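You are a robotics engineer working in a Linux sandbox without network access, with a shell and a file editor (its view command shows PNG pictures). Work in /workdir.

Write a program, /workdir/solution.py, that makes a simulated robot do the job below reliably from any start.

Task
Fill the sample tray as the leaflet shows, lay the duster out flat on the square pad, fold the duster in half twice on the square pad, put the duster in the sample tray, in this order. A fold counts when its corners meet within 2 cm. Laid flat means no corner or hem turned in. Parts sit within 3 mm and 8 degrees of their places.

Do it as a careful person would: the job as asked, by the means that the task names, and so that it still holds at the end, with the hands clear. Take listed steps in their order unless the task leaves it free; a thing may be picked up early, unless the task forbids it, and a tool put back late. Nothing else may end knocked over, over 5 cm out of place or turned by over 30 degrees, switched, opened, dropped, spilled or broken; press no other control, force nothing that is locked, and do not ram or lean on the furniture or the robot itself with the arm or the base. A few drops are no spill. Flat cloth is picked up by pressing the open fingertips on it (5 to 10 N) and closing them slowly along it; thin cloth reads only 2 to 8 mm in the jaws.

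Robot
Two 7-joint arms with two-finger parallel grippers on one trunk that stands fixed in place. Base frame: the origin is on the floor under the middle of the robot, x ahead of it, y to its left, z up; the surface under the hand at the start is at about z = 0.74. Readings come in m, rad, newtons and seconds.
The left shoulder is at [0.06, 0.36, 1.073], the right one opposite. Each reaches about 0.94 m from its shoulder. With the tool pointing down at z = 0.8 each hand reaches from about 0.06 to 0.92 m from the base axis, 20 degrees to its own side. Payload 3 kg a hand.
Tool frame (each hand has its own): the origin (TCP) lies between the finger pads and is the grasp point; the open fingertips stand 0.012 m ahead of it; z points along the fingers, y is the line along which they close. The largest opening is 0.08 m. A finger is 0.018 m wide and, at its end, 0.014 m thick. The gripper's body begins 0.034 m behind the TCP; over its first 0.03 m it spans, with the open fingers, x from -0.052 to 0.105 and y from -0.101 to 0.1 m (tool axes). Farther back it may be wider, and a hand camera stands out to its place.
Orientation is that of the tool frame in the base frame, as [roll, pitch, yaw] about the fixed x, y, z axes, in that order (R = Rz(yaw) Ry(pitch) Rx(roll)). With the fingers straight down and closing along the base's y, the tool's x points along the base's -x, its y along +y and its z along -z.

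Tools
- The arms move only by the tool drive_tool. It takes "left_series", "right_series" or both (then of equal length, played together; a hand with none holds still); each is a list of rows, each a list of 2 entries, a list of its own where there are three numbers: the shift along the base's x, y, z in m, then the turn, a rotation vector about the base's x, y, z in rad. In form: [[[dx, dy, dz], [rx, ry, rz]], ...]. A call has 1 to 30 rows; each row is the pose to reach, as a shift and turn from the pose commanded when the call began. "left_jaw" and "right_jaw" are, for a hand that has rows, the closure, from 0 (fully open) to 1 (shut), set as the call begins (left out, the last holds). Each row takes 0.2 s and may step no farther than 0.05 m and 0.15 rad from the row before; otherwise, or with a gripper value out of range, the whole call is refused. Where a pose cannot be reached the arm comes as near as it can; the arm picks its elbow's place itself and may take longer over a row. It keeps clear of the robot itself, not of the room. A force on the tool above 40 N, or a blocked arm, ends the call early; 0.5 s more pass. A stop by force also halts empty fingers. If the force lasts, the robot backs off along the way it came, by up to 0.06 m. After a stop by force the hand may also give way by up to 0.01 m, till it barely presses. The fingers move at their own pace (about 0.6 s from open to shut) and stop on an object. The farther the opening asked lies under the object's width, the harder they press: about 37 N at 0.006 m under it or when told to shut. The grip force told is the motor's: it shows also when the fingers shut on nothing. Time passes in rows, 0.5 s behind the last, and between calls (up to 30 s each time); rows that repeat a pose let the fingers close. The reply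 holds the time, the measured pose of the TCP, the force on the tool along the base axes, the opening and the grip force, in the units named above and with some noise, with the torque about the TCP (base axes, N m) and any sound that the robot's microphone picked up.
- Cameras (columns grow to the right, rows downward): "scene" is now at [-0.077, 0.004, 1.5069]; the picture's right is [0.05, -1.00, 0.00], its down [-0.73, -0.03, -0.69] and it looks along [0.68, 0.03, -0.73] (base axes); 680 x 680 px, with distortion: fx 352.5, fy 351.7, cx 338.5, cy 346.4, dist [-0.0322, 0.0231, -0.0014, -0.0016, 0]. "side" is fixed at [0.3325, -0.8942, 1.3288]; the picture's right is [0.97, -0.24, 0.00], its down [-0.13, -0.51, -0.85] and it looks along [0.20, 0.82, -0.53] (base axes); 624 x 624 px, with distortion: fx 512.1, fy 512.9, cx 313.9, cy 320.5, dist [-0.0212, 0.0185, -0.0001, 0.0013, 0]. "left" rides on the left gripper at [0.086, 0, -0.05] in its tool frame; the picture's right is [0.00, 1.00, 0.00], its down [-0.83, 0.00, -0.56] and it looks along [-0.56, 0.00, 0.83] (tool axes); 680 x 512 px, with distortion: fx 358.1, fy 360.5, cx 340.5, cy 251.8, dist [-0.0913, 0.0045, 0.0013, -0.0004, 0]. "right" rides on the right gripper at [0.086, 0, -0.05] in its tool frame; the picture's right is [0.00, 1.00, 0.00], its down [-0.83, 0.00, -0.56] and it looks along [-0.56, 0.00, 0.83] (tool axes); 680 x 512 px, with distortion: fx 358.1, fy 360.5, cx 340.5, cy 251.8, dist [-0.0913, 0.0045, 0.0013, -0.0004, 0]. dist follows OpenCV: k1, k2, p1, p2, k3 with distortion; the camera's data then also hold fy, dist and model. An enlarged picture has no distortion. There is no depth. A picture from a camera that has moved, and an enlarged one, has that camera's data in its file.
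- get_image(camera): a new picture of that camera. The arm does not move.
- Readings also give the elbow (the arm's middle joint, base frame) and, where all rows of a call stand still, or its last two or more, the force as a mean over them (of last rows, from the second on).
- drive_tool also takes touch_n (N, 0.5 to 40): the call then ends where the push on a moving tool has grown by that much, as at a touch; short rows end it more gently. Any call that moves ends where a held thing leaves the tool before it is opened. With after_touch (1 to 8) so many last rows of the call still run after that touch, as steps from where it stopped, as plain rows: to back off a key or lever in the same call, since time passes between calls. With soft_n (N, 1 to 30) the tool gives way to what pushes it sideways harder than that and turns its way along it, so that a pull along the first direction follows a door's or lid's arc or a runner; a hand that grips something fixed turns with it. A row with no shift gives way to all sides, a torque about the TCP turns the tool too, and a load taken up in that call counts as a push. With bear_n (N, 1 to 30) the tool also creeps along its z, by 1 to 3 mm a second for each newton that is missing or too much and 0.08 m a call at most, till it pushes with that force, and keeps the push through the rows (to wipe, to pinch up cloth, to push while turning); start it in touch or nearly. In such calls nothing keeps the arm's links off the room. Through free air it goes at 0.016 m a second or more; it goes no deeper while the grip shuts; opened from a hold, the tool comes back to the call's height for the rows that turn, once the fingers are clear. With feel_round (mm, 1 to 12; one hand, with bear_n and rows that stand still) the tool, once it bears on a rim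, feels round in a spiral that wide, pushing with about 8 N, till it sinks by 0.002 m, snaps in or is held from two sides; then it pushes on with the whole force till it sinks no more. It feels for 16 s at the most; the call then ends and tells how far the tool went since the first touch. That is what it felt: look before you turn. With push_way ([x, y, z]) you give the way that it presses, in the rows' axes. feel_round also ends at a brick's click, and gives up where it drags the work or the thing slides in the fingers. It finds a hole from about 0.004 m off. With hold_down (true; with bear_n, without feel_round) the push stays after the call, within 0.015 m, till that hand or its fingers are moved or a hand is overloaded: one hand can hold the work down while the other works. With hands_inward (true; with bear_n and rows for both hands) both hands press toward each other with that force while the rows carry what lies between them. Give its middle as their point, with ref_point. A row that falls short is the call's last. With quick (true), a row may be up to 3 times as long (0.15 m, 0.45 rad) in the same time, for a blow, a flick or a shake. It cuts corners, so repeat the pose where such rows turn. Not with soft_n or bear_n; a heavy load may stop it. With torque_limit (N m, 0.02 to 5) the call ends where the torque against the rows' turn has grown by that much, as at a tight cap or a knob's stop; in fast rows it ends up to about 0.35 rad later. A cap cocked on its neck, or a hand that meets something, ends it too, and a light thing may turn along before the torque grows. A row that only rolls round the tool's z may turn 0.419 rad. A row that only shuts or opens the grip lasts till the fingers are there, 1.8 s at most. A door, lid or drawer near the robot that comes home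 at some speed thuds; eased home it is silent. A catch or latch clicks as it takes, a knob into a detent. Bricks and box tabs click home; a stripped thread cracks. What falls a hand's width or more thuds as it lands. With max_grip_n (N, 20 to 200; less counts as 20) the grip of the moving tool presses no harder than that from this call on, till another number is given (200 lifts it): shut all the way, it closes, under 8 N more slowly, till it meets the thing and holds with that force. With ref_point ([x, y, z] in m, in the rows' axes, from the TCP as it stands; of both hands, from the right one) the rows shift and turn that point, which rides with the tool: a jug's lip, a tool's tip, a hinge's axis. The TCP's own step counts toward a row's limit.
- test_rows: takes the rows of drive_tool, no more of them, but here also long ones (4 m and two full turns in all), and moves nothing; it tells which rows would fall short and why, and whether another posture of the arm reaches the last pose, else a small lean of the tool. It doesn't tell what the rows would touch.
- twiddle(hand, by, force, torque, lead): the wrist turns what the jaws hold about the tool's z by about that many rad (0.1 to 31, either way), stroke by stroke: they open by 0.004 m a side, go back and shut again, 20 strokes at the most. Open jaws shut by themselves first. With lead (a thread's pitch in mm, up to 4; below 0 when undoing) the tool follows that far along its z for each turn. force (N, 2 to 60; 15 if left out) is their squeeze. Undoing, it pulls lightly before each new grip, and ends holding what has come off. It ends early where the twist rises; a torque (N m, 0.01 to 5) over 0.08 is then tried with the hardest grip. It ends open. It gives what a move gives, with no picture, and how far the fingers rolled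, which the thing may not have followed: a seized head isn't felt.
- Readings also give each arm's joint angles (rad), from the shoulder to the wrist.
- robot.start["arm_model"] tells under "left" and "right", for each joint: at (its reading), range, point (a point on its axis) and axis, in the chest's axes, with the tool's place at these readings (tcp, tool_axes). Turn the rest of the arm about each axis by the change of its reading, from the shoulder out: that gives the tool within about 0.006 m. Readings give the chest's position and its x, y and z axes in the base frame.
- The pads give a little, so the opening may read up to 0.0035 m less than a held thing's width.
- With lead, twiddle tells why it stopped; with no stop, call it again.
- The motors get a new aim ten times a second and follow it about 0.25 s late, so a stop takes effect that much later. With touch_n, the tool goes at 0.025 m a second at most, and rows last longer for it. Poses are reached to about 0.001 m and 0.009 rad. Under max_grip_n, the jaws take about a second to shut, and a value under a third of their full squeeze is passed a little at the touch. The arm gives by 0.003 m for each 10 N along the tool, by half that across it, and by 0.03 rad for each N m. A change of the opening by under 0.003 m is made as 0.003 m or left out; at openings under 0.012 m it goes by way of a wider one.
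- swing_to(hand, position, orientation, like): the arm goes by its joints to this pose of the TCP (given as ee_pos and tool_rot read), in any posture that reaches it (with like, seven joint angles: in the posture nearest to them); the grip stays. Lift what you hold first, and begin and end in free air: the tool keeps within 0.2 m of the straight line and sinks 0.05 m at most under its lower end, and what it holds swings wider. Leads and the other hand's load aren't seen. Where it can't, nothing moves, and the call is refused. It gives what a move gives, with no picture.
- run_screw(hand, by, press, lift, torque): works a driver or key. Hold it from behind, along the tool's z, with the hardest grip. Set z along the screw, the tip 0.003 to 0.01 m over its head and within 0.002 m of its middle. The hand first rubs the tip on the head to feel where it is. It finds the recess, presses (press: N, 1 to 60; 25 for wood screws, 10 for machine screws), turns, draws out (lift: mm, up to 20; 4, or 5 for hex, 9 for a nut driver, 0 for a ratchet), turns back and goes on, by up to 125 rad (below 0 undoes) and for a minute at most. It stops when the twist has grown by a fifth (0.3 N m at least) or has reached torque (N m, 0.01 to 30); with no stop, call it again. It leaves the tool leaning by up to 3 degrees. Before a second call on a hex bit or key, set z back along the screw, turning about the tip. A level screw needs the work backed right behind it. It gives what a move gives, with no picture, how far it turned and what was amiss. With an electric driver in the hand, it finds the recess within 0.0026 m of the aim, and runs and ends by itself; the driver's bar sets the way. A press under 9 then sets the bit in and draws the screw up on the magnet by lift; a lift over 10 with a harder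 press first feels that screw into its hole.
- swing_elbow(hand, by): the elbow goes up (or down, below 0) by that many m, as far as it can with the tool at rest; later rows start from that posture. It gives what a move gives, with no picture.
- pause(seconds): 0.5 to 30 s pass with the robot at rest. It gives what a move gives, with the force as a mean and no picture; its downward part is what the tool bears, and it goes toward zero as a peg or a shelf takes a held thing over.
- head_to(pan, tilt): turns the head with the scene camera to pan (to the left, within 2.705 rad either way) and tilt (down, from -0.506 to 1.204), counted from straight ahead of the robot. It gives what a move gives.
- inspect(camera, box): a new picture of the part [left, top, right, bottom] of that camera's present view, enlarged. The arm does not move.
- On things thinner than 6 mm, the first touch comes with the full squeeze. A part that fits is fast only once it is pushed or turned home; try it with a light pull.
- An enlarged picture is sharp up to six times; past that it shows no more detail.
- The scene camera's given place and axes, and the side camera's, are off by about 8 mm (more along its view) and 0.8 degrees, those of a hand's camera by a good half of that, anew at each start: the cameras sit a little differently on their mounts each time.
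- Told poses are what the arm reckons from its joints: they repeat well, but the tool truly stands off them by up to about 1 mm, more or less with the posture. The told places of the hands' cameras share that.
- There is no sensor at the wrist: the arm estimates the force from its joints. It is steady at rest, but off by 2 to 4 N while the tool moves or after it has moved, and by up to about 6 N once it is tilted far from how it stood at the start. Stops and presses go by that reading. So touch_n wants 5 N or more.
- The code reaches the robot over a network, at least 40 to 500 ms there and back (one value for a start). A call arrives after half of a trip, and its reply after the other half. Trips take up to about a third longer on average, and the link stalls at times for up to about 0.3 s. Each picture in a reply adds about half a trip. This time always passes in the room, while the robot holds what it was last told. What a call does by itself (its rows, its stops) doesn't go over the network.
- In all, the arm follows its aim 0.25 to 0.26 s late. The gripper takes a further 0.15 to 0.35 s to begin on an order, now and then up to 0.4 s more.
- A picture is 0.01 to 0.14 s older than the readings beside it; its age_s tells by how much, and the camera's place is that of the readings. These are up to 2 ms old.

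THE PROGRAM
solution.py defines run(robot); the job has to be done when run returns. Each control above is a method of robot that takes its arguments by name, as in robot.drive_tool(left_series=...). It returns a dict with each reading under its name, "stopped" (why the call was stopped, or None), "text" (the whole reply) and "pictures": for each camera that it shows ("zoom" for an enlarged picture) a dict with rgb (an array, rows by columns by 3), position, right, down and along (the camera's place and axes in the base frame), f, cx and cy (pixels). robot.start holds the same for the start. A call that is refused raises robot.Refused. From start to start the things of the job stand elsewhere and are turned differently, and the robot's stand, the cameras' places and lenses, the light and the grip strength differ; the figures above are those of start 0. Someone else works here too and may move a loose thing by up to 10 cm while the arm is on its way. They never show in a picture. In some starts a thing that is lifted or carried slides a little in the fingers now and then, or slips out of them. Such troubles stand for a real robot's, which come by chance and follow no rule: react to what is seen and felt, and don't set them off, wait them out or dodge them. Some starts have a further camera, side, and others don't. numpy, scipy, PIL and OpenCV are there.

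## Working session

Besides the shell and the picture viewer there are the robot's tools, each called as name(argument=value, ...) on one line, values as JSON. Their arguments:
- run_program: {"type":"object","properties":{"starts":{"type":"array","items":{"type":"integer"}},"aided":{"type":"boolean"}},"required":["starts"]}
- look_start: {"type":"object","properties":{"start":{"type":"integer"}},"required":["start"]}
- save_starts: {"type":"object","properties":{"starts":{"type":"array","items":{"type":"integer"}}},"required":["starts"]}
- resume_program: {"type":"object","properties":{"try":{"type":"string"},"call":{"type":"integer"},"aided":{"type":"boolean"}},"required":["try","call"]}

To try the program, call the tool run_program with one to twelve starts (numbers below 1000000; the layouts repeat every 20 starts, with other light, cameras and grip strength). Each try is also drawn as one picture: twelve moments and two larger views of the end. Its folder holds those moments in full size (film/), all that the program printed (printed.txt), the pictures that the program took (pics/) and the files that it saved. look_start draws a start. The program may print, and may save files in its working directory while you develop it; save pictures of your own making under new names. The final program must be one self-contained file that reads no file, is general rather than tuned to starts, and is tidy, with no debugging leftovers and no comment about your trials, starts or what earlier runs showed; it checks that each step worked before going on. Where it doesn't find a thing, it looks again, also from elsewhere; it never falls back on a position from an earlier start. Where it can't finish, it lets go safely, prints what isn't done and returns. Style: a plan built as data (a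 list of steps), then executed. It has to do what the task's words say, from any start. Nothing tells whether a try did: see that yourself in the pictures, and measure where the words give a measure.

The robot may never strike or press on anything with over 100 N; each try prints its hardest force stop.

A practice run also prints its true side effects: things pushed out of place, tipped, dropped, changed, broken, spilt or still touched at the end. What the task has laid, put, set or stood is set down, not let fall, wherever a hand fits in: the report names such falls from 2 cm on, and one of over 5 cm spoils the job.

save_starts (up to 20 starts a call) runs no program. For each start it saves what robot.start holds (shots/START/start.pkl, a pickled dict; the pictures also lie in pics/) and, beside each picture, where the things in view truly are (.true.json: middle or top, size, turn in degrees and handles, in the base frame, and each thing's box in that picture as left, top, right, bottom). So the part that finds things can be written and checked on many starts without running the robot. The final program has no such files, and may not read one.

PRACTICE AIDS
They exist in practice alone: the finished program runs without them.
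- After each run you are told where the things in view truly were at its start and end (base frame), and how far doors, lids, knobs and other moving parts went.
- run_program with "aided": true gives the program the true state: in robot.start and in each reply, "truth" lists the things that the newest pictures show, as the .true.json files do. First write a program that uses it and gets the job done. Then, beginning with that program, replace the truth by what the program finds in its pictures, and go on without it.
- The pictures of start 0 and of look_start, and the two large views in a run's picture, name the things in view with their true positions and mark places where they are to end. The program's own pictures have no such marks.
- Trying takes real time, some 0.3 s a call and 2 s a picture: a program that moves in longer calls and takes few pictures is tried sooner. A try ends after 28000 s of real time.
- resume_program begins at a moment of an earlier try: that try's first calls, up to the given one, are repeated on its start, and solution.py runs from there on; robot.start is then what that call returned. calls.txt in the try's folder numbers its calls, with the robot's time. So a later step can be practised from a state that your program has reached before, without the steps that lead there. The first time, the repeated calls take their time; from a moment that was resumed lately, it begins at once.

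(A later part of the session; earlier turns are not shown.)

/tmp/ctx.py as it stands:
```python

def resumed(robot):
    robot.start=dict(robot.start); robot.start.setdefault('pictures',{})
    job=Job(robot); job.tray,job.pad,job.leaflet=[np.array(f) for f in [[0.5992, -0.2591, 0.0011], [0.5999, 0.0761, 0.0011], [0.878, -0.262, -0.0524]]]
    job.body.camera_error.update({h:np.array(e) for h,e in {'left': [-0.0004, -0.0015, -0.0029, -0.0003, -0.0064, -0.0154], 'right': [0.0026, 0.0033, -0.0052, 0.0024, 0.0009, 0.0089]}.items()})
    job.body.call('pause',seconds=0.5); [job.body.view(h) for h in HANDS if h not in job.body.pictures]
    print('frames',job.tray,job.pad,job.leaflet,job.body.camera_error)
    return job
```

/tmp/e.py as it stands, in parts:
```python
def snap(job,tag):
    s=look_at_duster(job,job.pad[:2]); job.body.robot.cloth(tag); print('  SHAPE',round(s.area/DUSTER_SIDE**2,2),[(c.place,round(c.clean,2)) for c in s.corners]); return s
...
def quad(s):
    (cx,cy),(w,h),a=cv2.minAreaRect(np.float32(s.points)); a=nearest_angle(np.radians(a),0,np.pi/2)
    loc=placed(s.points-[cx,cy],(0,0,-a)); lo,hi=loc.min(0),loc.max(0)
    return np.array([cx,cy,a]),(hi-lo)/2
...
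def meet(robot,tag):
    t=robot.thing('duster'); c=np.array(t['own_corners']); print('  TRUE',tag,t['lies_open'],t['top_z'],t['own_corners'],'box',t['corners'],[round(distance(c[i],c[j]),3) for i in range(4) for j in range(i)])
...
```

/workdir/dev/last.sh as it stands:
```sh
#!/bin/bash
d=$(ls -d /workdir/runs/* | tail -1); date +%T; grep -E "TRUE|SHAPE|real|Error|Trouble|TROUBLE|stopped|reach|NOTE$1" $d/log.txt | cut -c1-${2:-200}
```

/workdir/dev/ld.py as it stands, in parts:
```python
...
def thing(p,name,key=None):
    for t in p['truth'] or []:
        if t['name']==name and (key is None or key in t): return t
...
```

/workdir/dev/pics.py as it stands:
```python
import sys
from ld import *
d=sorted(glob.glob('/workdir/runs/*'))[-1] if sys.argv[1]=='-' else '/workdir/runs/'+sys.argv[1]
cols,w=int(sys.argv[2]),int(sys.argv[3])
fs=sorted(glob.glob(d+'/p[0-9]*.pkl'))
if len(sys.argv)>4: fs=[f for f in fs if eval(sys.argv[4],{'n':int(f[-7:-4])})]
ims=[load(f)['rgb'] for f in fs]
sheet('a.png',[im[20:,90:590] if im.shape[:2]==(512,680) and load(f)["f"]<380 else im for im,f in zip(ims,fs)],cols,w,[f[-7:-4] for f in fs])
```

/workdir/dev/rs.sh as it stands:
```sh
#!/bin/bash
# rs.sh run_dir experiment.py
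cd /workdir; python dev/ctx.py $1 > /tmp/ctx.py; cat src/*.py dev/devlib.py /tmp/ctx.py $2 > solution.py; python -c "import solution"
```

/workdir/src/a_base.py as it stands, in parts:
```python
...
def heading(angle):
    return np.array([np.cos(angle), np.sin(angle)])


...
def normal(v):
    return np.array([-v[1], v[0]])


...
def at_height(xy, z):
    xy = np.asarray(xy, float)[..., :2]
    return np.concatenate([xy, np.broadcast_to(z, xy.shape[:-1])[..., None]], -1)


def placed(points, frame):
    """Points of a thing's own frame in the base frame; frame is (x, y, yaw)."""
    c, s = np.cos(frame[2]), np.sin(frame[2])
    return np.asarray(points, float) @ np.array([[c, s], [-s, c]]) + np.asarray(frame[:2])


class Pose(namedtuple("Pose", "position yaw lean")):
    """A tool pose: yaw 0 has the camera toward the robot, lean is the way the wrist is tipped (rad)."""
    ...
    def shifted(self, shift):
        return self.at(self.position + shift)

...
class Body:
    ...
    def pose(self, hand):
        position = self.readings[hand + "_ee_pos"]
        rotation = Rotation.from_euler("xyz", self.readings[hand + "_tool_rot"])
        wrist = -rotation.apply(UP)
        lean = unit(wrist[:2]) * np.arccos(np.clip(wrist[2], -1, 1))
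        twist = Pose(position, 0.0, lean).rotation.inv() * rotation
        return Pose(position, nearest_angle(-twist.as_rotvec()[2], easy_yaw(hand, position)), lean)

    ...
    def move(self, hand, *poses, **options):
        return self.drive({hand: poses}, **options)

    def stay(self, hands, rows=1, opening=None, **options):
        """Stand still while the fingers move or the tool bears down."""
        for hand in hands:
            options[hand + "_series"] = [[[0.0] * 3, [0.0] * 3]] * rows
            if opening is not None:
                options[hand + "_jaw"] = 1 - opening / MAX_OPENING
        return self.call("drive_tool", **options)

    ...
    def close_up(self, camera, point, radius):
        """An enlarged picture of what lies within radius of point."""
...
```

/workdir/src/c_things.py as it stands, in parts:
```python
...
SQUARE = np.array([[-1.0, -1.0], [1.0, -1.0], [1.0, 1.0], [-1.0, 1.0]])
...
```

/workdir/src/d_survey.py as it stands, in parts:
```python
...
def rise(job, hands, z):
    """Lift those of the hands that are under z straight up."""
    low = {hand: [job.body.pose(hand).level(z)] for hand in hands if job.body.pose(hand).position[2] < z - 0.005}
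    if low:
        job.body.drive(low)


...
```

```bash
cd /workdir; dev/last.sh "" 330 | grep -v -E "SHAPE|start" | sed 's/box.*\]\] / /; s/stops so.*//'; cd dev; python pics.py - 4 400 "n>6"
```

```text
19:58:47
  TRUE b open 0.28 top 0.768 [[0.723, -0.032, 0.76], [0.721, -0.028, 0.743], [0.732, -0.037, 0.753], [0.74, -0.034, 0.748]] d01,12,23,30,02,13 [0.018, 0.017, 0.01, 0.021, 0.012, 0.021]
  TRUE turned 0.28 0.766 [[0.71, 0.072, 0.76], [0.707, 0.071, 0.743], [0.715, 0.08, 0.754], [0.713, 0.09, 0.748]]  [0.017, 0.011, 0.016, 0.022, 0.021, 0.012]
  TRUE c open 0.28 top 0.766 [[0.71, 0.072, 0.76], [0.707, 0.071, 0.743], [0.715, 0.08, 0.754], [0.713, 0.09, 0.748]] d01,12,23,30,02,13 [0.017, 0.016, 0.012, 0.022, 0.011, 0.021]
NOTE [ 0.6532  0.0241 -0.0178] [0.0712 0.0727]
NOTE 0.0032
  TRUE pinched 0.24 0.767 [[0.713, 0.055, 0.76], [0.71, 0.06, 0.743], [0.719, 0.069, 0.754], [0.717, 0.078, 0.748]]  [0.018, 0.016, 0.017, 0.026, 0.02, 0.011]
  TRUE placed 0.25 0.771 [[0.721, -0.228, 0.763], [0.713, -0.218, 0.746], [0.725, -0.213, 0.756], [0.721, -0.205, 0.751]]  [0.021, 0.017, 0.016, 0.026, 0.016, 0.01]
  TRUE released 0.26 0.768 [[0.722, -0.228, 0.763], [0.713, -0.218, 0.746], [0.725, -0.213, 0.756], [0.721, -0.205, 0.751]]  [0.022, 0.017, 0.016, 0.026, 0.016, 0.01]
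real 111.4158890247345
```

View /workdir/view/a.png

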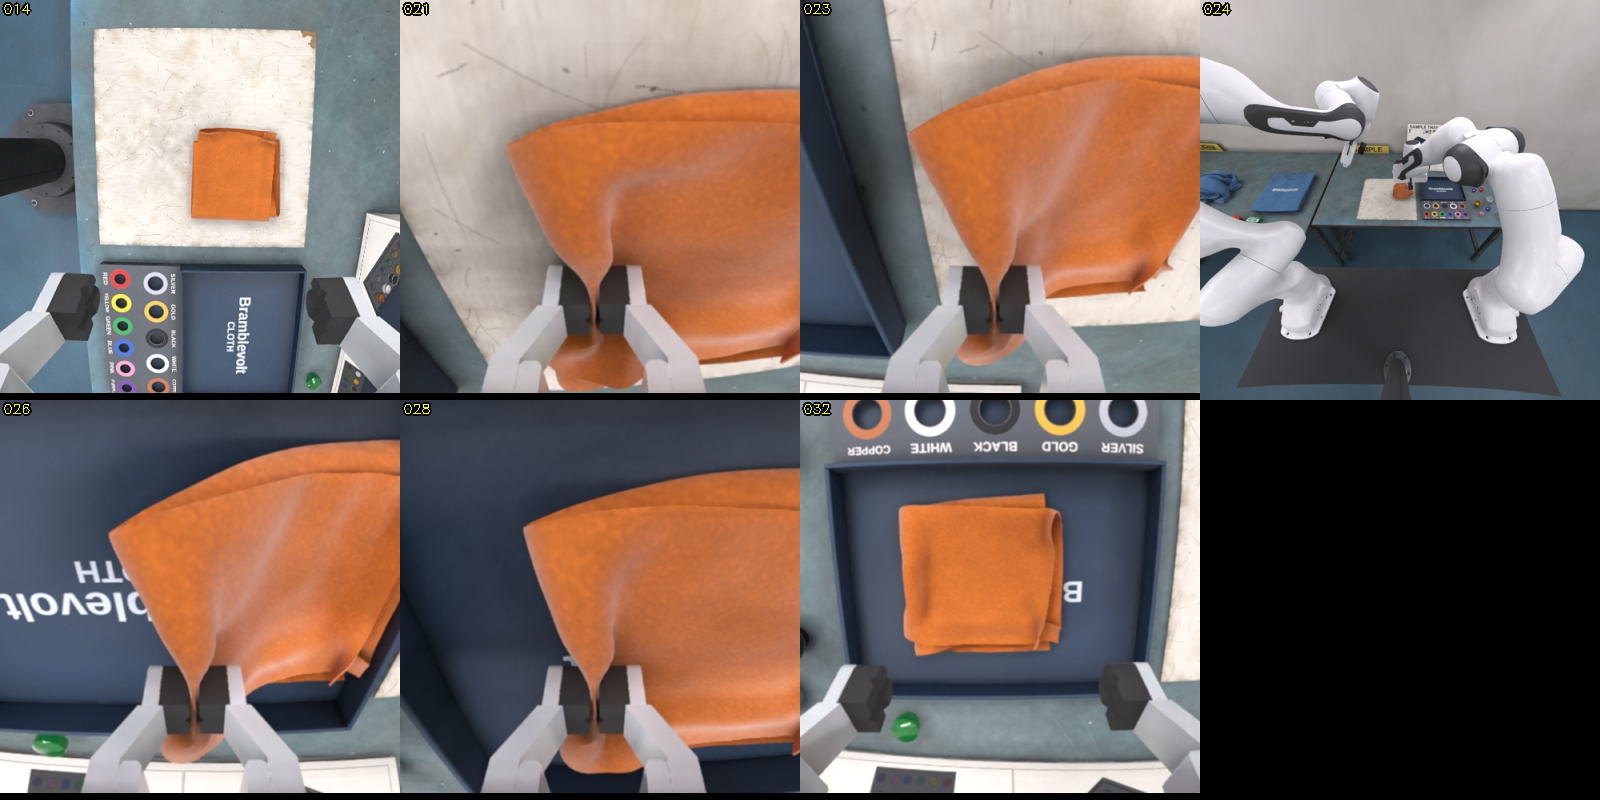

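```bash
cd /workdir; cat > dev/e7.py <<'EOF'
@dev
def run(robot):
    job=resumed(robot); b=job.body
    s=snap(job,'b'); f,h=quad(s); X=heading(f[2]); Y=normal(X); C=placed(SQUARE*h,f)
    b.move('left',b.pose('left').shifted([-0.1,0.2,0]))
    t=np.array(robot.thing('duster')['own_corners'])[:,:2]; c=np.array([t[:,0].max(),t[:,1].min()])
    p=Pose(at_height(c+Y*0.010,0.759),f[2]+np.pi/2)
    for force in (10,25):
        b.move('right',p.shifted([-0.045,0,0.05]),opening=0.0)
        b.move('right',p.shifted([-0.045,0,0.012]),p.shifted([-0.02,0,0.006]),p.shifted([-0.012,0,0.002]),step=0.012)
        b.stay(['right'],6,bear_n=force); meet(robot,'pressed'); rise(job,['right'],0.80); b.stay(['right'],5); meet(robot,'after')
        b.close_up('right',at_height(c,0.75),0.04)
EOF
cat dev/x.py dev/e7.py > /tmp/e.py; dev/rs.sh 007_start8 /tmp/e.py; rm view/a.png
```

```text
(no output)
```

resume_program(try="025_start8", call=201, aided=true)

```text
start 8: the program ran to its end; ended at 367 s after 18 calls; force stops 0; side effects: none; picture: runs/027_start8/film.png
truly, at the start (base frame, m): gold sample reflector middle [0.54, -0.456, 0.754], turned 112.0 degrees; white sample reflector middle [0.571, -0.535, 0.754], turned -15.0 degrees; silver sample reflector middle [0.784, -0.476, 0.754], turned -99.0 degrees; brown sample reflector middle [0.46, -0.578, 0.754], turned -107.0 degrees; black sample reflector middle [0.72, -0.457, 0.754], turned 15.0 degrees; blue sample lens middle [0.507, -0.512, 0.751], turned -179.0 degrees; pink sample lens middle [0.472, -0.462, 0.751], turned 83.0 degrees; red sample lens middle [0.664, -0.521, 0.751], turned -85.0 degrees; purple sample lens middle [0.657, -0.47, 0.751], turned 98.0 degrees; yellow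 sample lens middle [0.811, -0.596, 0.751], turned 148.0 degrees; green sample lens middle [0.809, -0.351, 0.751], turned -125.0 degrees; duster middle [0.607, 0.392, 0.755], its own corners [[0.565, 0.457, 0.741], [0.535, 0.386, 0.741], [0.658, 0.295, 0.742], [0.633, 0.411, 0.758]], 37% lying open; square pad top [0.6, 0.075, 0.742], turned -90.0 degrees; sample tray top [0.667, -0.26, 0.745], turned -90.0 degrees; sample tray middle [0.6, -0.26, 0.754], turned -90.0 degrees
truly, at the end (base frame, m): gold sample reflector middle [0.54, -0.456, 0.754], turned 112.0 degrees; white sample reflector middle [0.571, -0.535, 0.754], turned -15.0 degrees; silver sample reflector middle [0.784, -0.476, 0.754], turned -99.0 degrees; brown sample reflector middle [0.46, -0.578, 0.754], turned -107.0 degrees; black sample reflector middle [0.72, -0.457, 0.754], turned 15.0 degrees; blue sample lens middle [0.507, -0.512, 0.751], turned -179.0 degrees; pink sample lens middle [0.472, -0.462, 0.751], turned 83.0 degrees; red sample lens middle [0.664, -0.521, 0.751], turned -85.0 degrees; purple sample lens middle [0.657, -0.47, 0.751], turned 98.0 degrees; yellow sample lens middle [0.811, -0.596, 0.751], turned 148.0 degrees; green sample lens middle [0.809, -0.351, 0.751], turned -125.0 degrees; duster middle [0.673, 0.022, 0.747], its own corners [[0.744, -0.031, 0.756], [0.726, -0.027, 0.743], [0.737, -0.036, 0.753], [0.748, -0.031, 0.746]], 28% lying open; square pad top [0.6, 0.075, 0.742], turned -90.0 degrees; sample tray top [0.667, -0.26, 0.745], turned -90.0 degrees; sample tray middle [0.6, -0.26, 0.754], turned -90.0 degrees; sample tray leaflet middle [0.955, -0.25, 0.873], turned -93.0 degrees
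```

```bash
cd /workdir; dev/last.sh "" 330 | grep -v -E "SHAPE|start" | sed 's/box.*\]\] / /; s/stops so.*//'; cd dev; python pics.py - 4 450 "n>6"
```

```text
20:02:49
  TRUE b open 0.28 top 0.768 [[0.723, -0.032, 0.76], [0.721, -0.028, 0.743], [0.732, -0.037, 0.753], [0.74, -0.034, 0.748]] d01,12,23,30,02,13 [0.018, 0.017, 0.01, 0.021, 0.012, 0.021]
  TRUE pressed 0.28 0.764 [[0.744, -0.03, 0.745], [0.723, -0.028, 0.742], [0.734, -0.041, 0.743], [0.744, -0.031, 0.743]]  [0.021, 0.015, 0.017, 0.002, 0.021, 0.014]
  TRUE after 0.28 0.764 [[0.739, -0.032, 0.757], [0.722, -0.028, 0.743], [0.733, -0.037, 0.753], [0.743, -0.032, 0.746]]  [0.022, 0.009, 0.017, 0.012, 0.022, 0.013]
  TRUE pressed 0.28 0.764 [[0.748, -0.029, 0.745], [0.727, -0.026, 0.742], [0.738, -0.039, 0.743], [0.749, -0.03, 0.743]]  [0.021, 0.014, 0.017, 0.002, 0.022, 0.014]
  TRUE after 0.28 0.764 [[0.744, -0.031, 0.756], [0.726, -0.027, 0.743], [0.737, -0.036, 0.753], [0.748, -0.031, 0.746]]  [0.023, 0.009, 0.017, 0.011, 0.023, 0.014]
real 51.98342227935791
```

View /workdir/view/a.png

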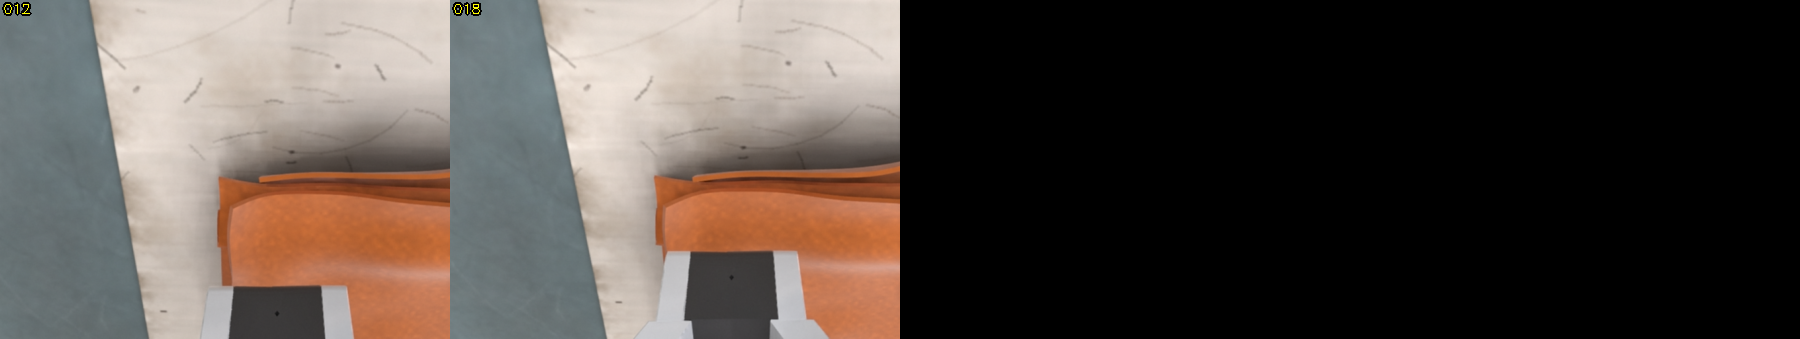

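```bash
cd /workdir; ls; wc -l src/*.py dev/*.py; cat src/a_base.py
```

```text
dev
pics
runs
shots
solution.py
src
start0
view
  280 src/a_base.py
   62 src/b_see.py
  176 src/c_things.py
   78 src/d_survey.py
   91 src/f_shape.py
  191 src/g_cloth.py
   15 dev/ctx.py
   50 dev/devlib.py
   25 dev/e1.py
   29 dev/e2.py
   29 dev/e3.py
   38 dev/e4.py
   16 dev/e5.py
   27 dev/e6.py
   12 dev/e7.py
   20 dev/e8.py
   28 dev/geo1.py
   23 dev/geo2.py
   34 dev/ld.py
   73 dev/lib0.py
   13 dev/lib1.py
   29 dev/looks.py
   13 dev/mont.py
    8 dev/pics.py
   12 dev/summ.py
   15 dev/t1.py
   13 dev/t2.py
   19 dev/t3.py
   84 dev/x.py
 1503 total
"""Fill the sample tray, lay the duster flat, fold it twice and put it in the tray."""
from collections import namedtuple

import cv2
import numpy as np
from scipy import ndimage, optimize
from scipy.spatial.transform import Rotation

HANDS = ("left", "right")
SHOULDER = {"left": np.array([0.06, 0.36, 1.073]), "right": np.array([0.06, -0.36, 1.073])}
OUTWARD = {"left": 1, "right": -1}
MAX_OPENING = 0.08
FINGERTIP = 0.012
CAMERA_MOUNT = np.array([0.086, 0.0, -0.05])
CAMERA_TILT = np.arctan2(0.563, 0.8265)
FINGERS_DOWN = Rotation.from_matrix(np.diag([-1.0, 1.0, -1.0]))
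UP = np.array([0.0, 0.0, 1.0])
TABLE_Z = 0.74


class Trouble(Exception):
    """A step did not work out."""


# ---------------------------------------------------------------- geometry

def unit(v):
    v = np.asarray(v, float)
    return v / max(np.linalg.norm(v), 1e-12)


def heading(angle):
    return np.array([np.cos(angle), np.sin(angle)])


def bearing(v):
    return float(np.arctan2(v[1], v[0]))


def normal(v):
    return np.array([-v[1], v[0]])


def distance(a, b):
    return float(np.linalg.norm(np.asarray(a) - np.asarray(b)))


def nearest_angle(angle, to, period=2 * np.pi):
    return (angle - to + period / 2) % period - period / 2 + to


def at_height(xy, z):
    xy = np.asarray(xy, float)[..., :2]
    return np.concatenate([xy, np.broadcast_to(z, xy.shape[:-1])[..., None]], -1)


def placed(points, frame):
    """Points of a thing's own frame in the base frame; frame is (x, y, yaw)."""
    c, s = np.cos(frame[2]), np.sin(frame[2])
    return np.asarray(points, float) @ np.array([[c, s], [-s, c]]) + np.asarray(frame[:2])


class Pose(namedtuple("Pose", "position yaw lean")):
    """A tool pose: yaw 0 has the camera toward the robot, lean is the way the wrist is tipped (rad)."""

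    def __new__(cls, position, yaw=0.0, lean=(0.0, 0.0)):
        return super().__new__(cls, np.array(position, float), float(yaw), np.array(lean, float))

    @property
    def rotation(self):
        tip = Rotation.from_rotvec([-self.lean[1], self.lean[0], 0.0])
        return tip * Rotation.from_euler("z", self.yaw) * FINGERS_DOWN

    def at(self, position):
        return Pose(position, self.yaw, self.lean)

    def shifted(self, shift):
        return self.at(self.position + shift)

    def level(self, z):
        return self.at(at_height(self.position, z))

    def toward(self, other, part):
        return Pose(*(a + (b - a) * part for a, b in zip(self, other)))


def easy_yaw(hand, position):
    """The yaw in the middle of the wrist's range at this place."""
    return bearing(np.asarray(position)[:2] - SHOULDER[hand][:2]) - OUTWARD[hand] * np.pi / 4


def arm_span(hand, pose):
    """How far the wrist's middle stands from the shoulder."""
    axis = pose.rotation.apply(UP)
    flange = pose.position - 0.207 * axis - SHOULDER[hand]
    along = flange @ axis
    return float(np.hypot(np.linalg.norm(flange - along * axis) - 0.088, along))


def in_reach(hand, pose):
    return 0.215 < arm_span(hand, pose) < 0.704 and abs(pose.yaw - easy_yaw(hand, pose.position)) < 2.65


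def eased(hand, pose, axis=None, most=0.7):
    """The pose, leaned as little as it takes to come within reach (only along axis, if given), or None."""
    way = unit(SHOULDER[hand][:2] - pose.position[:2]) if axis is None else axis
    leaned = (Pose(pose.position, pose.yaw, pose.lean + way * amount * sign)
              for amount in np.arange(0, most + 0.01, 0.05) for sign in (1, -1))
    return next((option for option in leaned if in_reach(hand, option)), None)


def looking_pose(target, height, yaw=0.0, slant=0.0):
    """The pose from which a hand's camera looks at target, slant rad off the vertical."""
    pose = Pose(target, yaw, heading(yaw) * (CAMERA_TILT - slant))
    along = pose.rotation.apply([-np.sin(CAMERA_TILT), 0.0, np.cos(CAMERA_TILT)])
    return pose.shifted(-along * height - pose.rotation.apply(CAMERA_MOUNT))


# ---------------------------------------------------------------- pictures

class View:
    """A picture with its camera; error is the mount's shift and turn in the camera's own axes."""

    def __init__(self, picture, error=np.zeros(6)):
        self.picture = picture
        self.rgb = picture["rgb"]
        axes = np.column_stack([picture["right"], picture["down"], picture["along"]])
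        self.position = np.asarray(picture["position"]) + axes @ error[:3]
        self.axes = axes @ Rotation.from_rotvec(error[3:]).as_matrix()
        self.focus = np.array([picture["f"], picture.get("fy", picture["f"])])
        self.middle = np.array([picture["cx"], picture["cy"]])
        self.dist = np.asarray(picture.get("dist", np.zeros(5)), float)
        self.size = np.array(self.rgb.shape[1::-1])

    def _distort(self, q):
        k1, k2, p1, p2, k3 = self.dist
        x, y = q[..., 0], q[..., 1]
        r2 = np.minimum(x * x + y * y, 3.0)
        gain = 1 + r2 * (k1 + r2 * (k2 + r2 * k3))
        return np.stack([x * gain + 2 * p1 * x * y + p2 * (r2 + 2 * x * x),
                         y * gain + 2 * p2 * x * y + p1 * (r2 + 2 * y * y)], -1)

    def project(self, points):
        local = (np.asarray(points, float) - self.position) @ self.axes
        return self._distort(local[..., :2] / np.maximum(local[..., 2:], 1e-4)) * self.focus + self.middle

    def on_plane(self, pixels, z):
        seen = (np.asarray(pixels, float) - self.middle) / self.focus
        q = seen.copy()
        for _ in range(12):
            q += seen - self._distort(q)
        rays = at_height(q, 1.0) @ self.axes.T
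        return self.position[:2] + rays[..., :2] * ((z - self.position[2]) / rays[..., 2:])

    def shows(self, points, margin=2):
        pixels = self.project(points)
        return np.all((pixels >= margin) & (pixels <= self.size - 1 - margin), -1)

    def sample(self, points, image=None):
        """The picture's values at a grid (rows, columns, 3) of points."""
        pixels = self.project(points).clip(-9, 4000).astype(np.float32)
        image = self.rgb.astype(np.float32) if image is None else image
        return cv2.remap(image, pixels[..., 0], pixels[..., 1], cv2.INTER_LINEAR, borderMode=cv2.BORDER_REPLICATE)


class Grid:
    """A map of a level plane: rows run along x, columns along y."""

    def __init__(self, middle, half, cell):
        self.cell = cell
        self.origin = np.asarray(middle, float)[:2] - half
        self.shape = tuple(np.round(2 * np.broadcast_to(half, 2) / cell).astype(int) + 1)

    def points(self, z):
        return at_height(self.place(np.moveaxis(np.indices(self.shape), 0, -1)), z)

    def place(self, index):
        return self.origin + np.asarray(index) * self.cell

    def index(self, xy):
        return (np.asarray(xy)[..., :2] - self.origin) / self.cell


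# ---------------------------------------------------------------- the robot

class Body:
    """The robot's controls in terms of poses, with its newest readings."""

    def __init__(self, robot):
        self.robot = robot
        self.readings = dict(robot.start)
        self.pictures = dict(robot.start["pictures"])
        self.camera_error = {camera: np.zeros(6) for camera in HANDS + ("scene",)}

    def call(self, control, **arguments):
        try:
            reply = getattr(self.robot, control)(**arguments)
        except self.robot.Refused as refusal:
            raise Trouble(f"{control} was refused: {refusal}") from refusal
        self.readings.update(reply)
        return reply

    def pose(self, hand):
        position = self.readings[hand + "_ee_pos"]
        rotation = Rotation.from_euler("xyz", self.readings[hand + "_tool_rot"])
        wrist = -rotation.apply(UP)
        lean = unit(wrist[:2]) * np.arccos(np.clip(wrist[2], -1, 1))
        twist = Pose(position, 0.0, lean).rotation.inv() * rotation
        return Pose(position, nearest_angle(-twist.as_rotvec()[2], easy_yaw(hand, position)), lean)

    def opening(self, hand):
        return self.readings[hand + "_opening"]

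    def force(self, hand):
        return np.array(self.readings[hand + "_wrist_force"])

    def drive(self, routes, step=0.045, turn=0.14, opening=None, settle=0, **options):
        """Take each hand through its list of poses; tells whether all rows were played."""
        rows = {hand: [self.pose(hand)] for hand in routes}
        for goals in zip(*routes.values()):
            legs = [(rows[hand][-1], goal) for hand, goal in zip(routes, goals)]
            count = max(1, *(int(np.ceil(max(
                distance(a.position, b.position) / step,
                np.hypot(a.yaw - b.yaw, distance(a.lean, b.lean)) / turn))) for a, b in legs))
            for hand, (a, b) in zip(routes, legs):
                rows[hand] += [a.toward(b, (i + 1) / count) for i in range(count)]
        rows = {hand: poses + poses[-1:] * settle for hand, poses in rows.items()}
        for first in range(0, len(next(iter(rows.values()))) - 1, 30):
            arguments = dict(options)
            for hand, poses in rows.items():
                origin = poses[first]
                arguments[hand + "_series"] = [
                    [(pose.position - origin.position).tolist(),
                     (pose.rotation * origin.rotation.inv()).as_rotvec().tolist()]
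                    for pose in poses[first + 1:first + 31]]
                if opening is not None and first == 0:
                    arguments[hand + "_jaw"] = 1 - opening / MAX_OPENING
            reply = self.call("drive_tool", **arguments)
            if reply["stopped"] or any(
                    distance(self.pose(hand).position, poses[:first + 31][-1].position) > 0.012
                    for hand, poses in rows.items()):
                return False
        return True

    def move(self, hand, *poses, **options):
        return self.drive({hand: poses}, **options)

    def stay(self, hands, rows=1, opening=None, **options):
        """Stand still while the fingers move or the tool bears down."""
        for hand in hands:
            options[hand + "_series"] = [[[0.0] * 3, [0.0] * 3]] * rows
            if opening is not None:
                options[hand + "_jaw"] = 1 - opening / MAX_OPENING
        return self.call("drive_tool", **options)

    def view(self, camera):
        self.pictures[camera] = self.call("get_image", camera=camera)["pictures"][camera]
        return View(self.pictures[camera], self.camera_error[camera])

    def camera(self, camera):
        """The camera as it stands now, with its last picture."""
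        picture = dict(self.pictures[camera])
        if camera in HANDS:
            pose = self.pose(camera)
            sine, cosine = np.sin(CAMERA_TILT), np.cos(CAMERA_TILT)
            right, down, along = pose.rotation.apply([[0, 1, 0], [-cosine, 0, -sine], [-sine, 0, cosine]])
            picture.update(position=pose.position + pose.rotation.apply(CAMERA_MOUNT),
                           right=right, down=down, along=along)
        return View(picture, self.camera_error[camera])

    def close_up(self, camera, point, radius):
        """An enlarged picture of what lies within radius of point."""
        now = self.camera(camera)
        zoom = np.clip(now.size[1] * distance(point, now.position) / (2 * radius * now.focus[0]), 1.05, 5.9)
        half = now.size / zoom / 2
        middle = np.clip(now.project(point), half, now.size - half)
        box = [int(v) for v in np.concatenate([middle - half, middle + half])]
        return View(self.call("inspect", camera=camera, box=box)["pictures"]["zoom"], self.camera_error[camera])
```

```bash
cd /workdir; cat src/b_see.py src/c_things.py
```

```text
# ---------------------------------------------------------------- seeing shapes

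def lab(rgb):
    """Lightness and the two colour axes, on one scale."""
    return cv2.cvtColor(np.clip(rgb, 0, 255).astype(np.float32) / 255, cv2.COLOR_RGB2Lab)


def edge_field(image, blur=1.0, full=2.0):
    """Edges as complex numbers: the angle is twice the gradient's, the size rises to 1 with contrast."""
    smooth = cv2.GaussianBlur(lab(image), (0, 0), blur)
    slope = cv2.Sobel(smooth, cv2.CV_32F, 0, 1) / 8 + 1j * cv2.Sobel(smooth, cv2.CV_32F, 1, 0) / 8
    field = (slope ** 2).sum(-1)
    return field / (np.abs(field) + full ** 2)


def circle_votes(field, radius):
    """For each cell, how well a circle of that radius (in cells) round it lies on edges: 1 at best."""
    reach = int(radius + 3)
    offset = np.arange(-reach, reach + 1)[:, None] + 1j * np.arange(-reach, reach + 1)
    weight = np.exp(-0.5 * ((np.abs(offset) - radius) / 0.8) ** 2)
    kernel = weight / weight.sum() * np.exp(2j * np.angle(offset))
    return sum(cv2.filter2D(np.float32(part(field)), -1, np.float32(part(kernel)), borderType=cv2.BORDER_CONSTANT)
               for part in (np.real, np.imag))


def peak(values):
    return np.array(np.unravel_index(np.argmax(values), values.shape))


def edge_points(view, points, normals, z, span):
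    """The sharpest edge within span of each point, along its normal, and its contrast."""
    offsets = np.linspace(-span, span, 41)
    strips = lab(view.sample(at_height(points[:, None] + normals[:, None] * offsets[:, None], z)))
    slope = np.linalg.norm(ndimage.gaussian_filter1d(strips, 2.0, axis=1, order=1), axis=-1)
    rows, best = np.arange(len(points)), slope[:, 1:-1].argmax(1) + 1
    before, top, after = (slope[rows, best + i] for i in (-1, 0, 1))
    fine = np.clip(0.5 * (after - before) / np.maximum(2 * top - before - after, 1e-6), -1, 1)
    contrast = np.linalg.norm(strips[:, :4].mean(1) - strips[:, -4:].mean(1), axis=-1)
    return points + normals * (offsets[best] + fine * span / 20)[:, None], contrast


def fit_circle(view, middle, z, radius, span=0.0012):
    """Middle and radius of the circle near the given one, and the share of its edge that fits."""
    normals = heading(np.linspace(0, 2 * np.pi, 90, endpoint=False)).T
    circle = np.array([*middle[:2], radius])
    for _ in range(2):
        edge, _ = edge_points(view, circle[:2] + normals * circle[2], normals, z, span)
        fit = optimize.least_squares(lambda c: np.linalg.norm(edge - c[:2], axis=1) - c[2], circle,
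                                     loss="cauchy", f_scale=span / 6, x_scale=0.001)
        circle = fit.x
    return circle[:2], circle[2], float(np.mean(np.abs(fit.fun) < span / 4))


def find_circle(view, near, z, radius, within, cell=0.0005):
    """The middle of the best circle of that radius within some distance of a place, and its votes."""
    grid = Grid(near, within + radius + 4 * cell, cell)
    points = grid.points(z)
    votes = circle_votes(edge_field(view.sample(points)) * view.shows(points), radius / cell)
    votes[np.linalg.norm(points[..., :2] - near[:2], axis=-1) > within] = -1
    return grid.place(peak(votes)), float(votes.max())


# ---------------------------------------------------------------- the things of the job

Kind = namedtuple("Kind", "name radius rim height grip ring row pitch")
REFLECTOR = Kind("reflector", radius=0.0188, rim=0.0287, height=0.029, grip=0.026, ring=0.0202, row=-0.076, pitch=0.052)
LENS = Kind("lens", radius=0.0133, rim=0.018, height=0.021, grip=0.0215, ring=0.0171, row=-0.135, pitch=0.044)
Part = namedtuple("Part", "name kind hole hue")

# The leaflet's two steps, each row from the tray's right to its left, with the hue (degrees) of the colours.
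LEAFLET_STEPS = (
    (REFLECTOR, (("copper", 52), ("white", None), ("black", None), ("gold", 80), ("silver", None))),
    (LENS, (("purple", 312), ("pink", 350), ("blue", 290), ("green", 143), ("yellow", 90), ("red", 36))),
)
PARTS = tuple(Part(f"{colour} {kind.name}", kind, (kind.row, kind.pitch * (i - (len(row) - 1) / 2)), hue)
              for kind, row in LEAFLET_STEPS for i, (colour, hue) in enumerate(row))
HOLES = np.array([part.hole for part in PARTS])

TRAY_HALF = np.array([0.168, 0.135])
BAY_MIDDLE, BAY_HALF = np.array([0.0665, 0.0]), np.array([0.0965, 0.130])
TRAY_FLOOR_Z, TRAY_PLATE_Z, TRAY_WALL_Z = TABLE_Z + 0.005, TABLE_Z + 0.012, TABLE_Z + 0.028
PAD_HALF, PAD_Z = 0.168, TABLE_Z + 0.002
LEAFLET_DEPTH, LEAFLET_WIDTH, LEAFLET_HEIGHT = 0.193, 0.42, 0.265
SQUARE = np.array([[-1.0, -1.0], [1.0, -1.0], [1.0, 1.0], [-1.0, 1.0]])
WORK_MIDDLE, WORK_HALF = np.array([0.62, -0.05]), np.array([0.45, 0.75])


def outline(corners, count, closed=True):
    """Points along the sides of an anticlockwise polygon, with their outward normals."""
    ends = np.roll(corners, -1, 0) if closed else corners[1:]
    along = np.linspace(0.04, 0.96, count)[:, None]
    points = np.concatenate([a + (b - a) * along for a, b in zip(corners, ends)])
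    return points, np.concatenate([np.tile(-normal(unit(b - a)), (count, 1)) for a, b in zip(corners, ends)])


def shifted_map(values, cells):
    shift = np.float32([[1, 0, -cells[1]], [0, 1, -cells[0]]])
    return cv2.warpAffine(values, shift, values.shape[::-1], flags=cv2.INTER_NEAREST)


def best_frame(grid, yaws, score):
    """The frame (x, y, yaw) with the highest score; score gives a map for each yaw."""
    top, cell, yaw = max(((values.max(), tuple(peak(values)), yaw) for yaw in yaws for values in [score(yaw)]))
    return np.array([*grid.place(cell), yaw]), float(top)


def spot_tray(view):
    """The tray's frame, by its row of coloured rings, or None."""
    grid = Grid(WORK_MIDDLE, WORK_HALF, 0.003)
    points = grid.points(TRAY_PLATE_Z)
    colour = lab(view.sample(points)) * view.shows(points)[..., None]
    chroma = ndimage.gaussian_filter(colour[..., 1] + 1j * colour[..., 2], 3.0)
    coloured = [part for part in PARTS if part.hue is not None]
    turned = [chroma * np.exp(-1j * np.radians(part.hue)) for part in coloured]
    likeness = [np.float32(np.clip(c.real - np.abs(c.imag), -8, 12)) for c in turned]

    def score(yaw):
        return sum(shifted_map(values, placed(part.hole, (0, 0, yaw)) / grid.cell)
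                   for part, values in zip(coloured, likeness)) / len(coloured)

    frame, top = best_frame(grid, np.radians(np.arange(-90, 91, 3)), score)
    return frame if top > 6 else None


def match_rings(view, near):
    """The tray's frame within about 0.12 m of a guess, by the pattern of its rings, or None."""
    grid = Grid(near, 0.26, 0.0015)
    points = grid.points(TRAY_PLATE_Z)
    field = edge_field(view.sample(points)) * view.shows(points)
    votes = {kind: cv2.GaussianBlur(circle_votes(field, kind.ring / grid.cell).clip(0, 0.5), (0, 0), 1.0)
             for kind in (REFLECTOR, LENS)}

    def score(yaw):
        return sum(shifted_map(votes[part.kind], placed(part.hole, (0, 0, yaw)) / grid.cell)
                   for part in PARTS) / len(PARTS)

    frame, top = best_frame(grid, near[2] + np.radians(np.arange(-24, 24.1, 1.0)), score)
    return frame if top > 0.17 else None


def spot_pad(view, middle=WORK_MIDDLE, half=WORK_HALF):
    """The pad's frame, as a pale square on the darker table, or None."""
    grid = Grid(middle, half, 0.004)
    points = grid.points(PAD_Z)
    light = cv2.GaussianBlur(lab(view.sample(points))[..., 0], (0, 0), 1.0)
    light[~view.shows(points)] = np.nan
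    edge, normals = outline(SQUARE * PAD_HALF, 9)

    def score(yaw):
        inner, outer = (placed(edge + normals * side, (0, 0, yaw)) / grid.cell for side in (-0.009, 0.009))
        return sum(np.nan_to_num(np.clip(shifted_map(light, a) - shifted_map(light, b), -15, 15))
                   for a, b in zip(inner, outer)) / len(edge)

    frame, top = best_frame(grid, np.radians(np.arange(-45, 45, 3)), score)
    return frame if top > 9 else None


def spot_leaflet(view):
    """The frame of the middle of the leaflet's lower edge, as a pale leaning board, or None."""
    light = cv2.GaussianBlur(lab(view.rgb)[..., 0], (0, 0), 0.8)
    length = np.hypot(LEAFLET_DEPTH, LEAFLET_HEIGHT)
    corners = np.array([[length, 0.5], [0, 0.5], [0, -0.5], [length, -0.5], [length, 0.5]]) * [1, LEAFLET_WIDTH]
    edge, normals = outline(corners, 10, closed=False)
    weight = np.where(edge[:, 0] < 0.08, 3.0, 1.0)

    def search(grid, yaws, side):
        def lightness(board, yaw):
            spots = at_height(placed(board * [LEAFLET_DEPTH / length, 1], (0, 0, yaw)),
                              TABLE_Z + 0.003 + board[:, 0] * LEAFLET_HEIGHT / length)
            return view.sample(grid.points(0.0).reshape(-1, 1, 3) + spots, light)

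        def score(yaw):
            step = lightness(edge - normals * side, yaw) - lightness(edge + normals * side, yaw)
            return (np.clip(step, -15, 15) @ weight / weight.sum()).reshape(grid.shape)

        return best_frame(grid, yaws, score)

    frame, _ = search(Grid(WORK_MIDDLE + [0.15, 0], WORK_HALF * 0.8, 0.008), np.radians(np.arange(-32, 33, 4)), 0.009)
    frame, top = search(Grid(frame, 0.02, 0.002), frame[2] + np.radians(np.arange(-4, 4.1, 0.5)), 0.005)
    return frame if top > 7 else None


def see_rings(view, near):
    """The tray's rings that show, as their places in the tray's frame and their pixels."""
    tray, places, pixels = match_rings(view, near), [], []
    for part in PARTS if tray is not None else ():
        middle = placed(part.hole, tray)
        if view.shows(at_height(middle, TRAY_PLATE_Z), 15):
            middle, votes = find_circle(view, middle, TRAY_PLATE_Z, part.kind.ring, 0.005)
            middle, radius, share = fit_circle(view, middle, TRAY_PLATE_Z, part.kind.ring)
            if votes > 0.15 and share > 0.6 and abs(radius - part.kind.ring) < 0.0015:
                places.append(part.hole)
                pixels.append(view.project(at_height(middle, TRAY_PLATE_Z)))
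    return np.array(places), np.array(pixels)


def see_pad_corners(view, near):
    """The pad's corners, as their places in the pad's frame and their pixels."""
    pad = spot_pad(view, near, 0.33)
    if pad is None:
        return [], []
    corners = placed(SQUARE * PAD_HALF, pad)
    for span in (0.014, 0.005):
        lines = []
        for a, b in zip(corners, np.roll(corners, -1, 0)):
            points, normals = outline(np.array([a, b]), 60, closed=False)
            edge, contrast = edge_points(view, points, normals, PAD_Z, span)
            edge = edge[(contrast > 12) & view.shows(at_height(edge, PAD_Z), 4)]
            if len(edge) < 15:
                return [], []
            lines.append(fit_line(edge, 0.001))
        corners = np.array([crossing(lines[i - 1], lines[i]) for i in range(4)])
    return SQUARE * PAD_HALF, view.project(at_height(corners, PAD_Z))


def fit_line(points, slack):
    """A point on the line that most of the points follow, and its direction."""
    half = len(points) // 2
    gaps = [np.abs((points - a) @ normal(unit(b - a))) for a, b in zip(points[:half], points[half:])]
    close = points[min(gaps, key=lambda gap: np.minimum(gap, slack).sum()) < slack]
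    return close.mean(0), np.linalg.svd(close - close.mean(0))[2][0]


def crossing(first, second):
    return first[0] + first[1] * np.linalg.lstsq(
        np.column_stack([first[1], -second[1]]), second[0] - first[0], rcond=None)[0][0]


def calibrate(sightings, frame, z):
    """A camera's mount error and a thing's frame, from (picture, places, pixels) of its marks, or None."""
    def misfit(x):
        return np.concatenate([(View(picture, x[:6]).on_plane(pixels, z) - placed(places, x[6:])).ravel()
                               for picture, places, pixels in sightings] + [x[:6] * 0.02])

    fit = optimize.least_squares(misfit, np.r_[np.zeros(6), frame], loss="soft_l1", f_scale=0.0005, x_scale=0.001)
    return (fit.x[:6], fit.x[6:]) if np.percentile(np.abs(fit.fun), 80) < 0.001 else None
```

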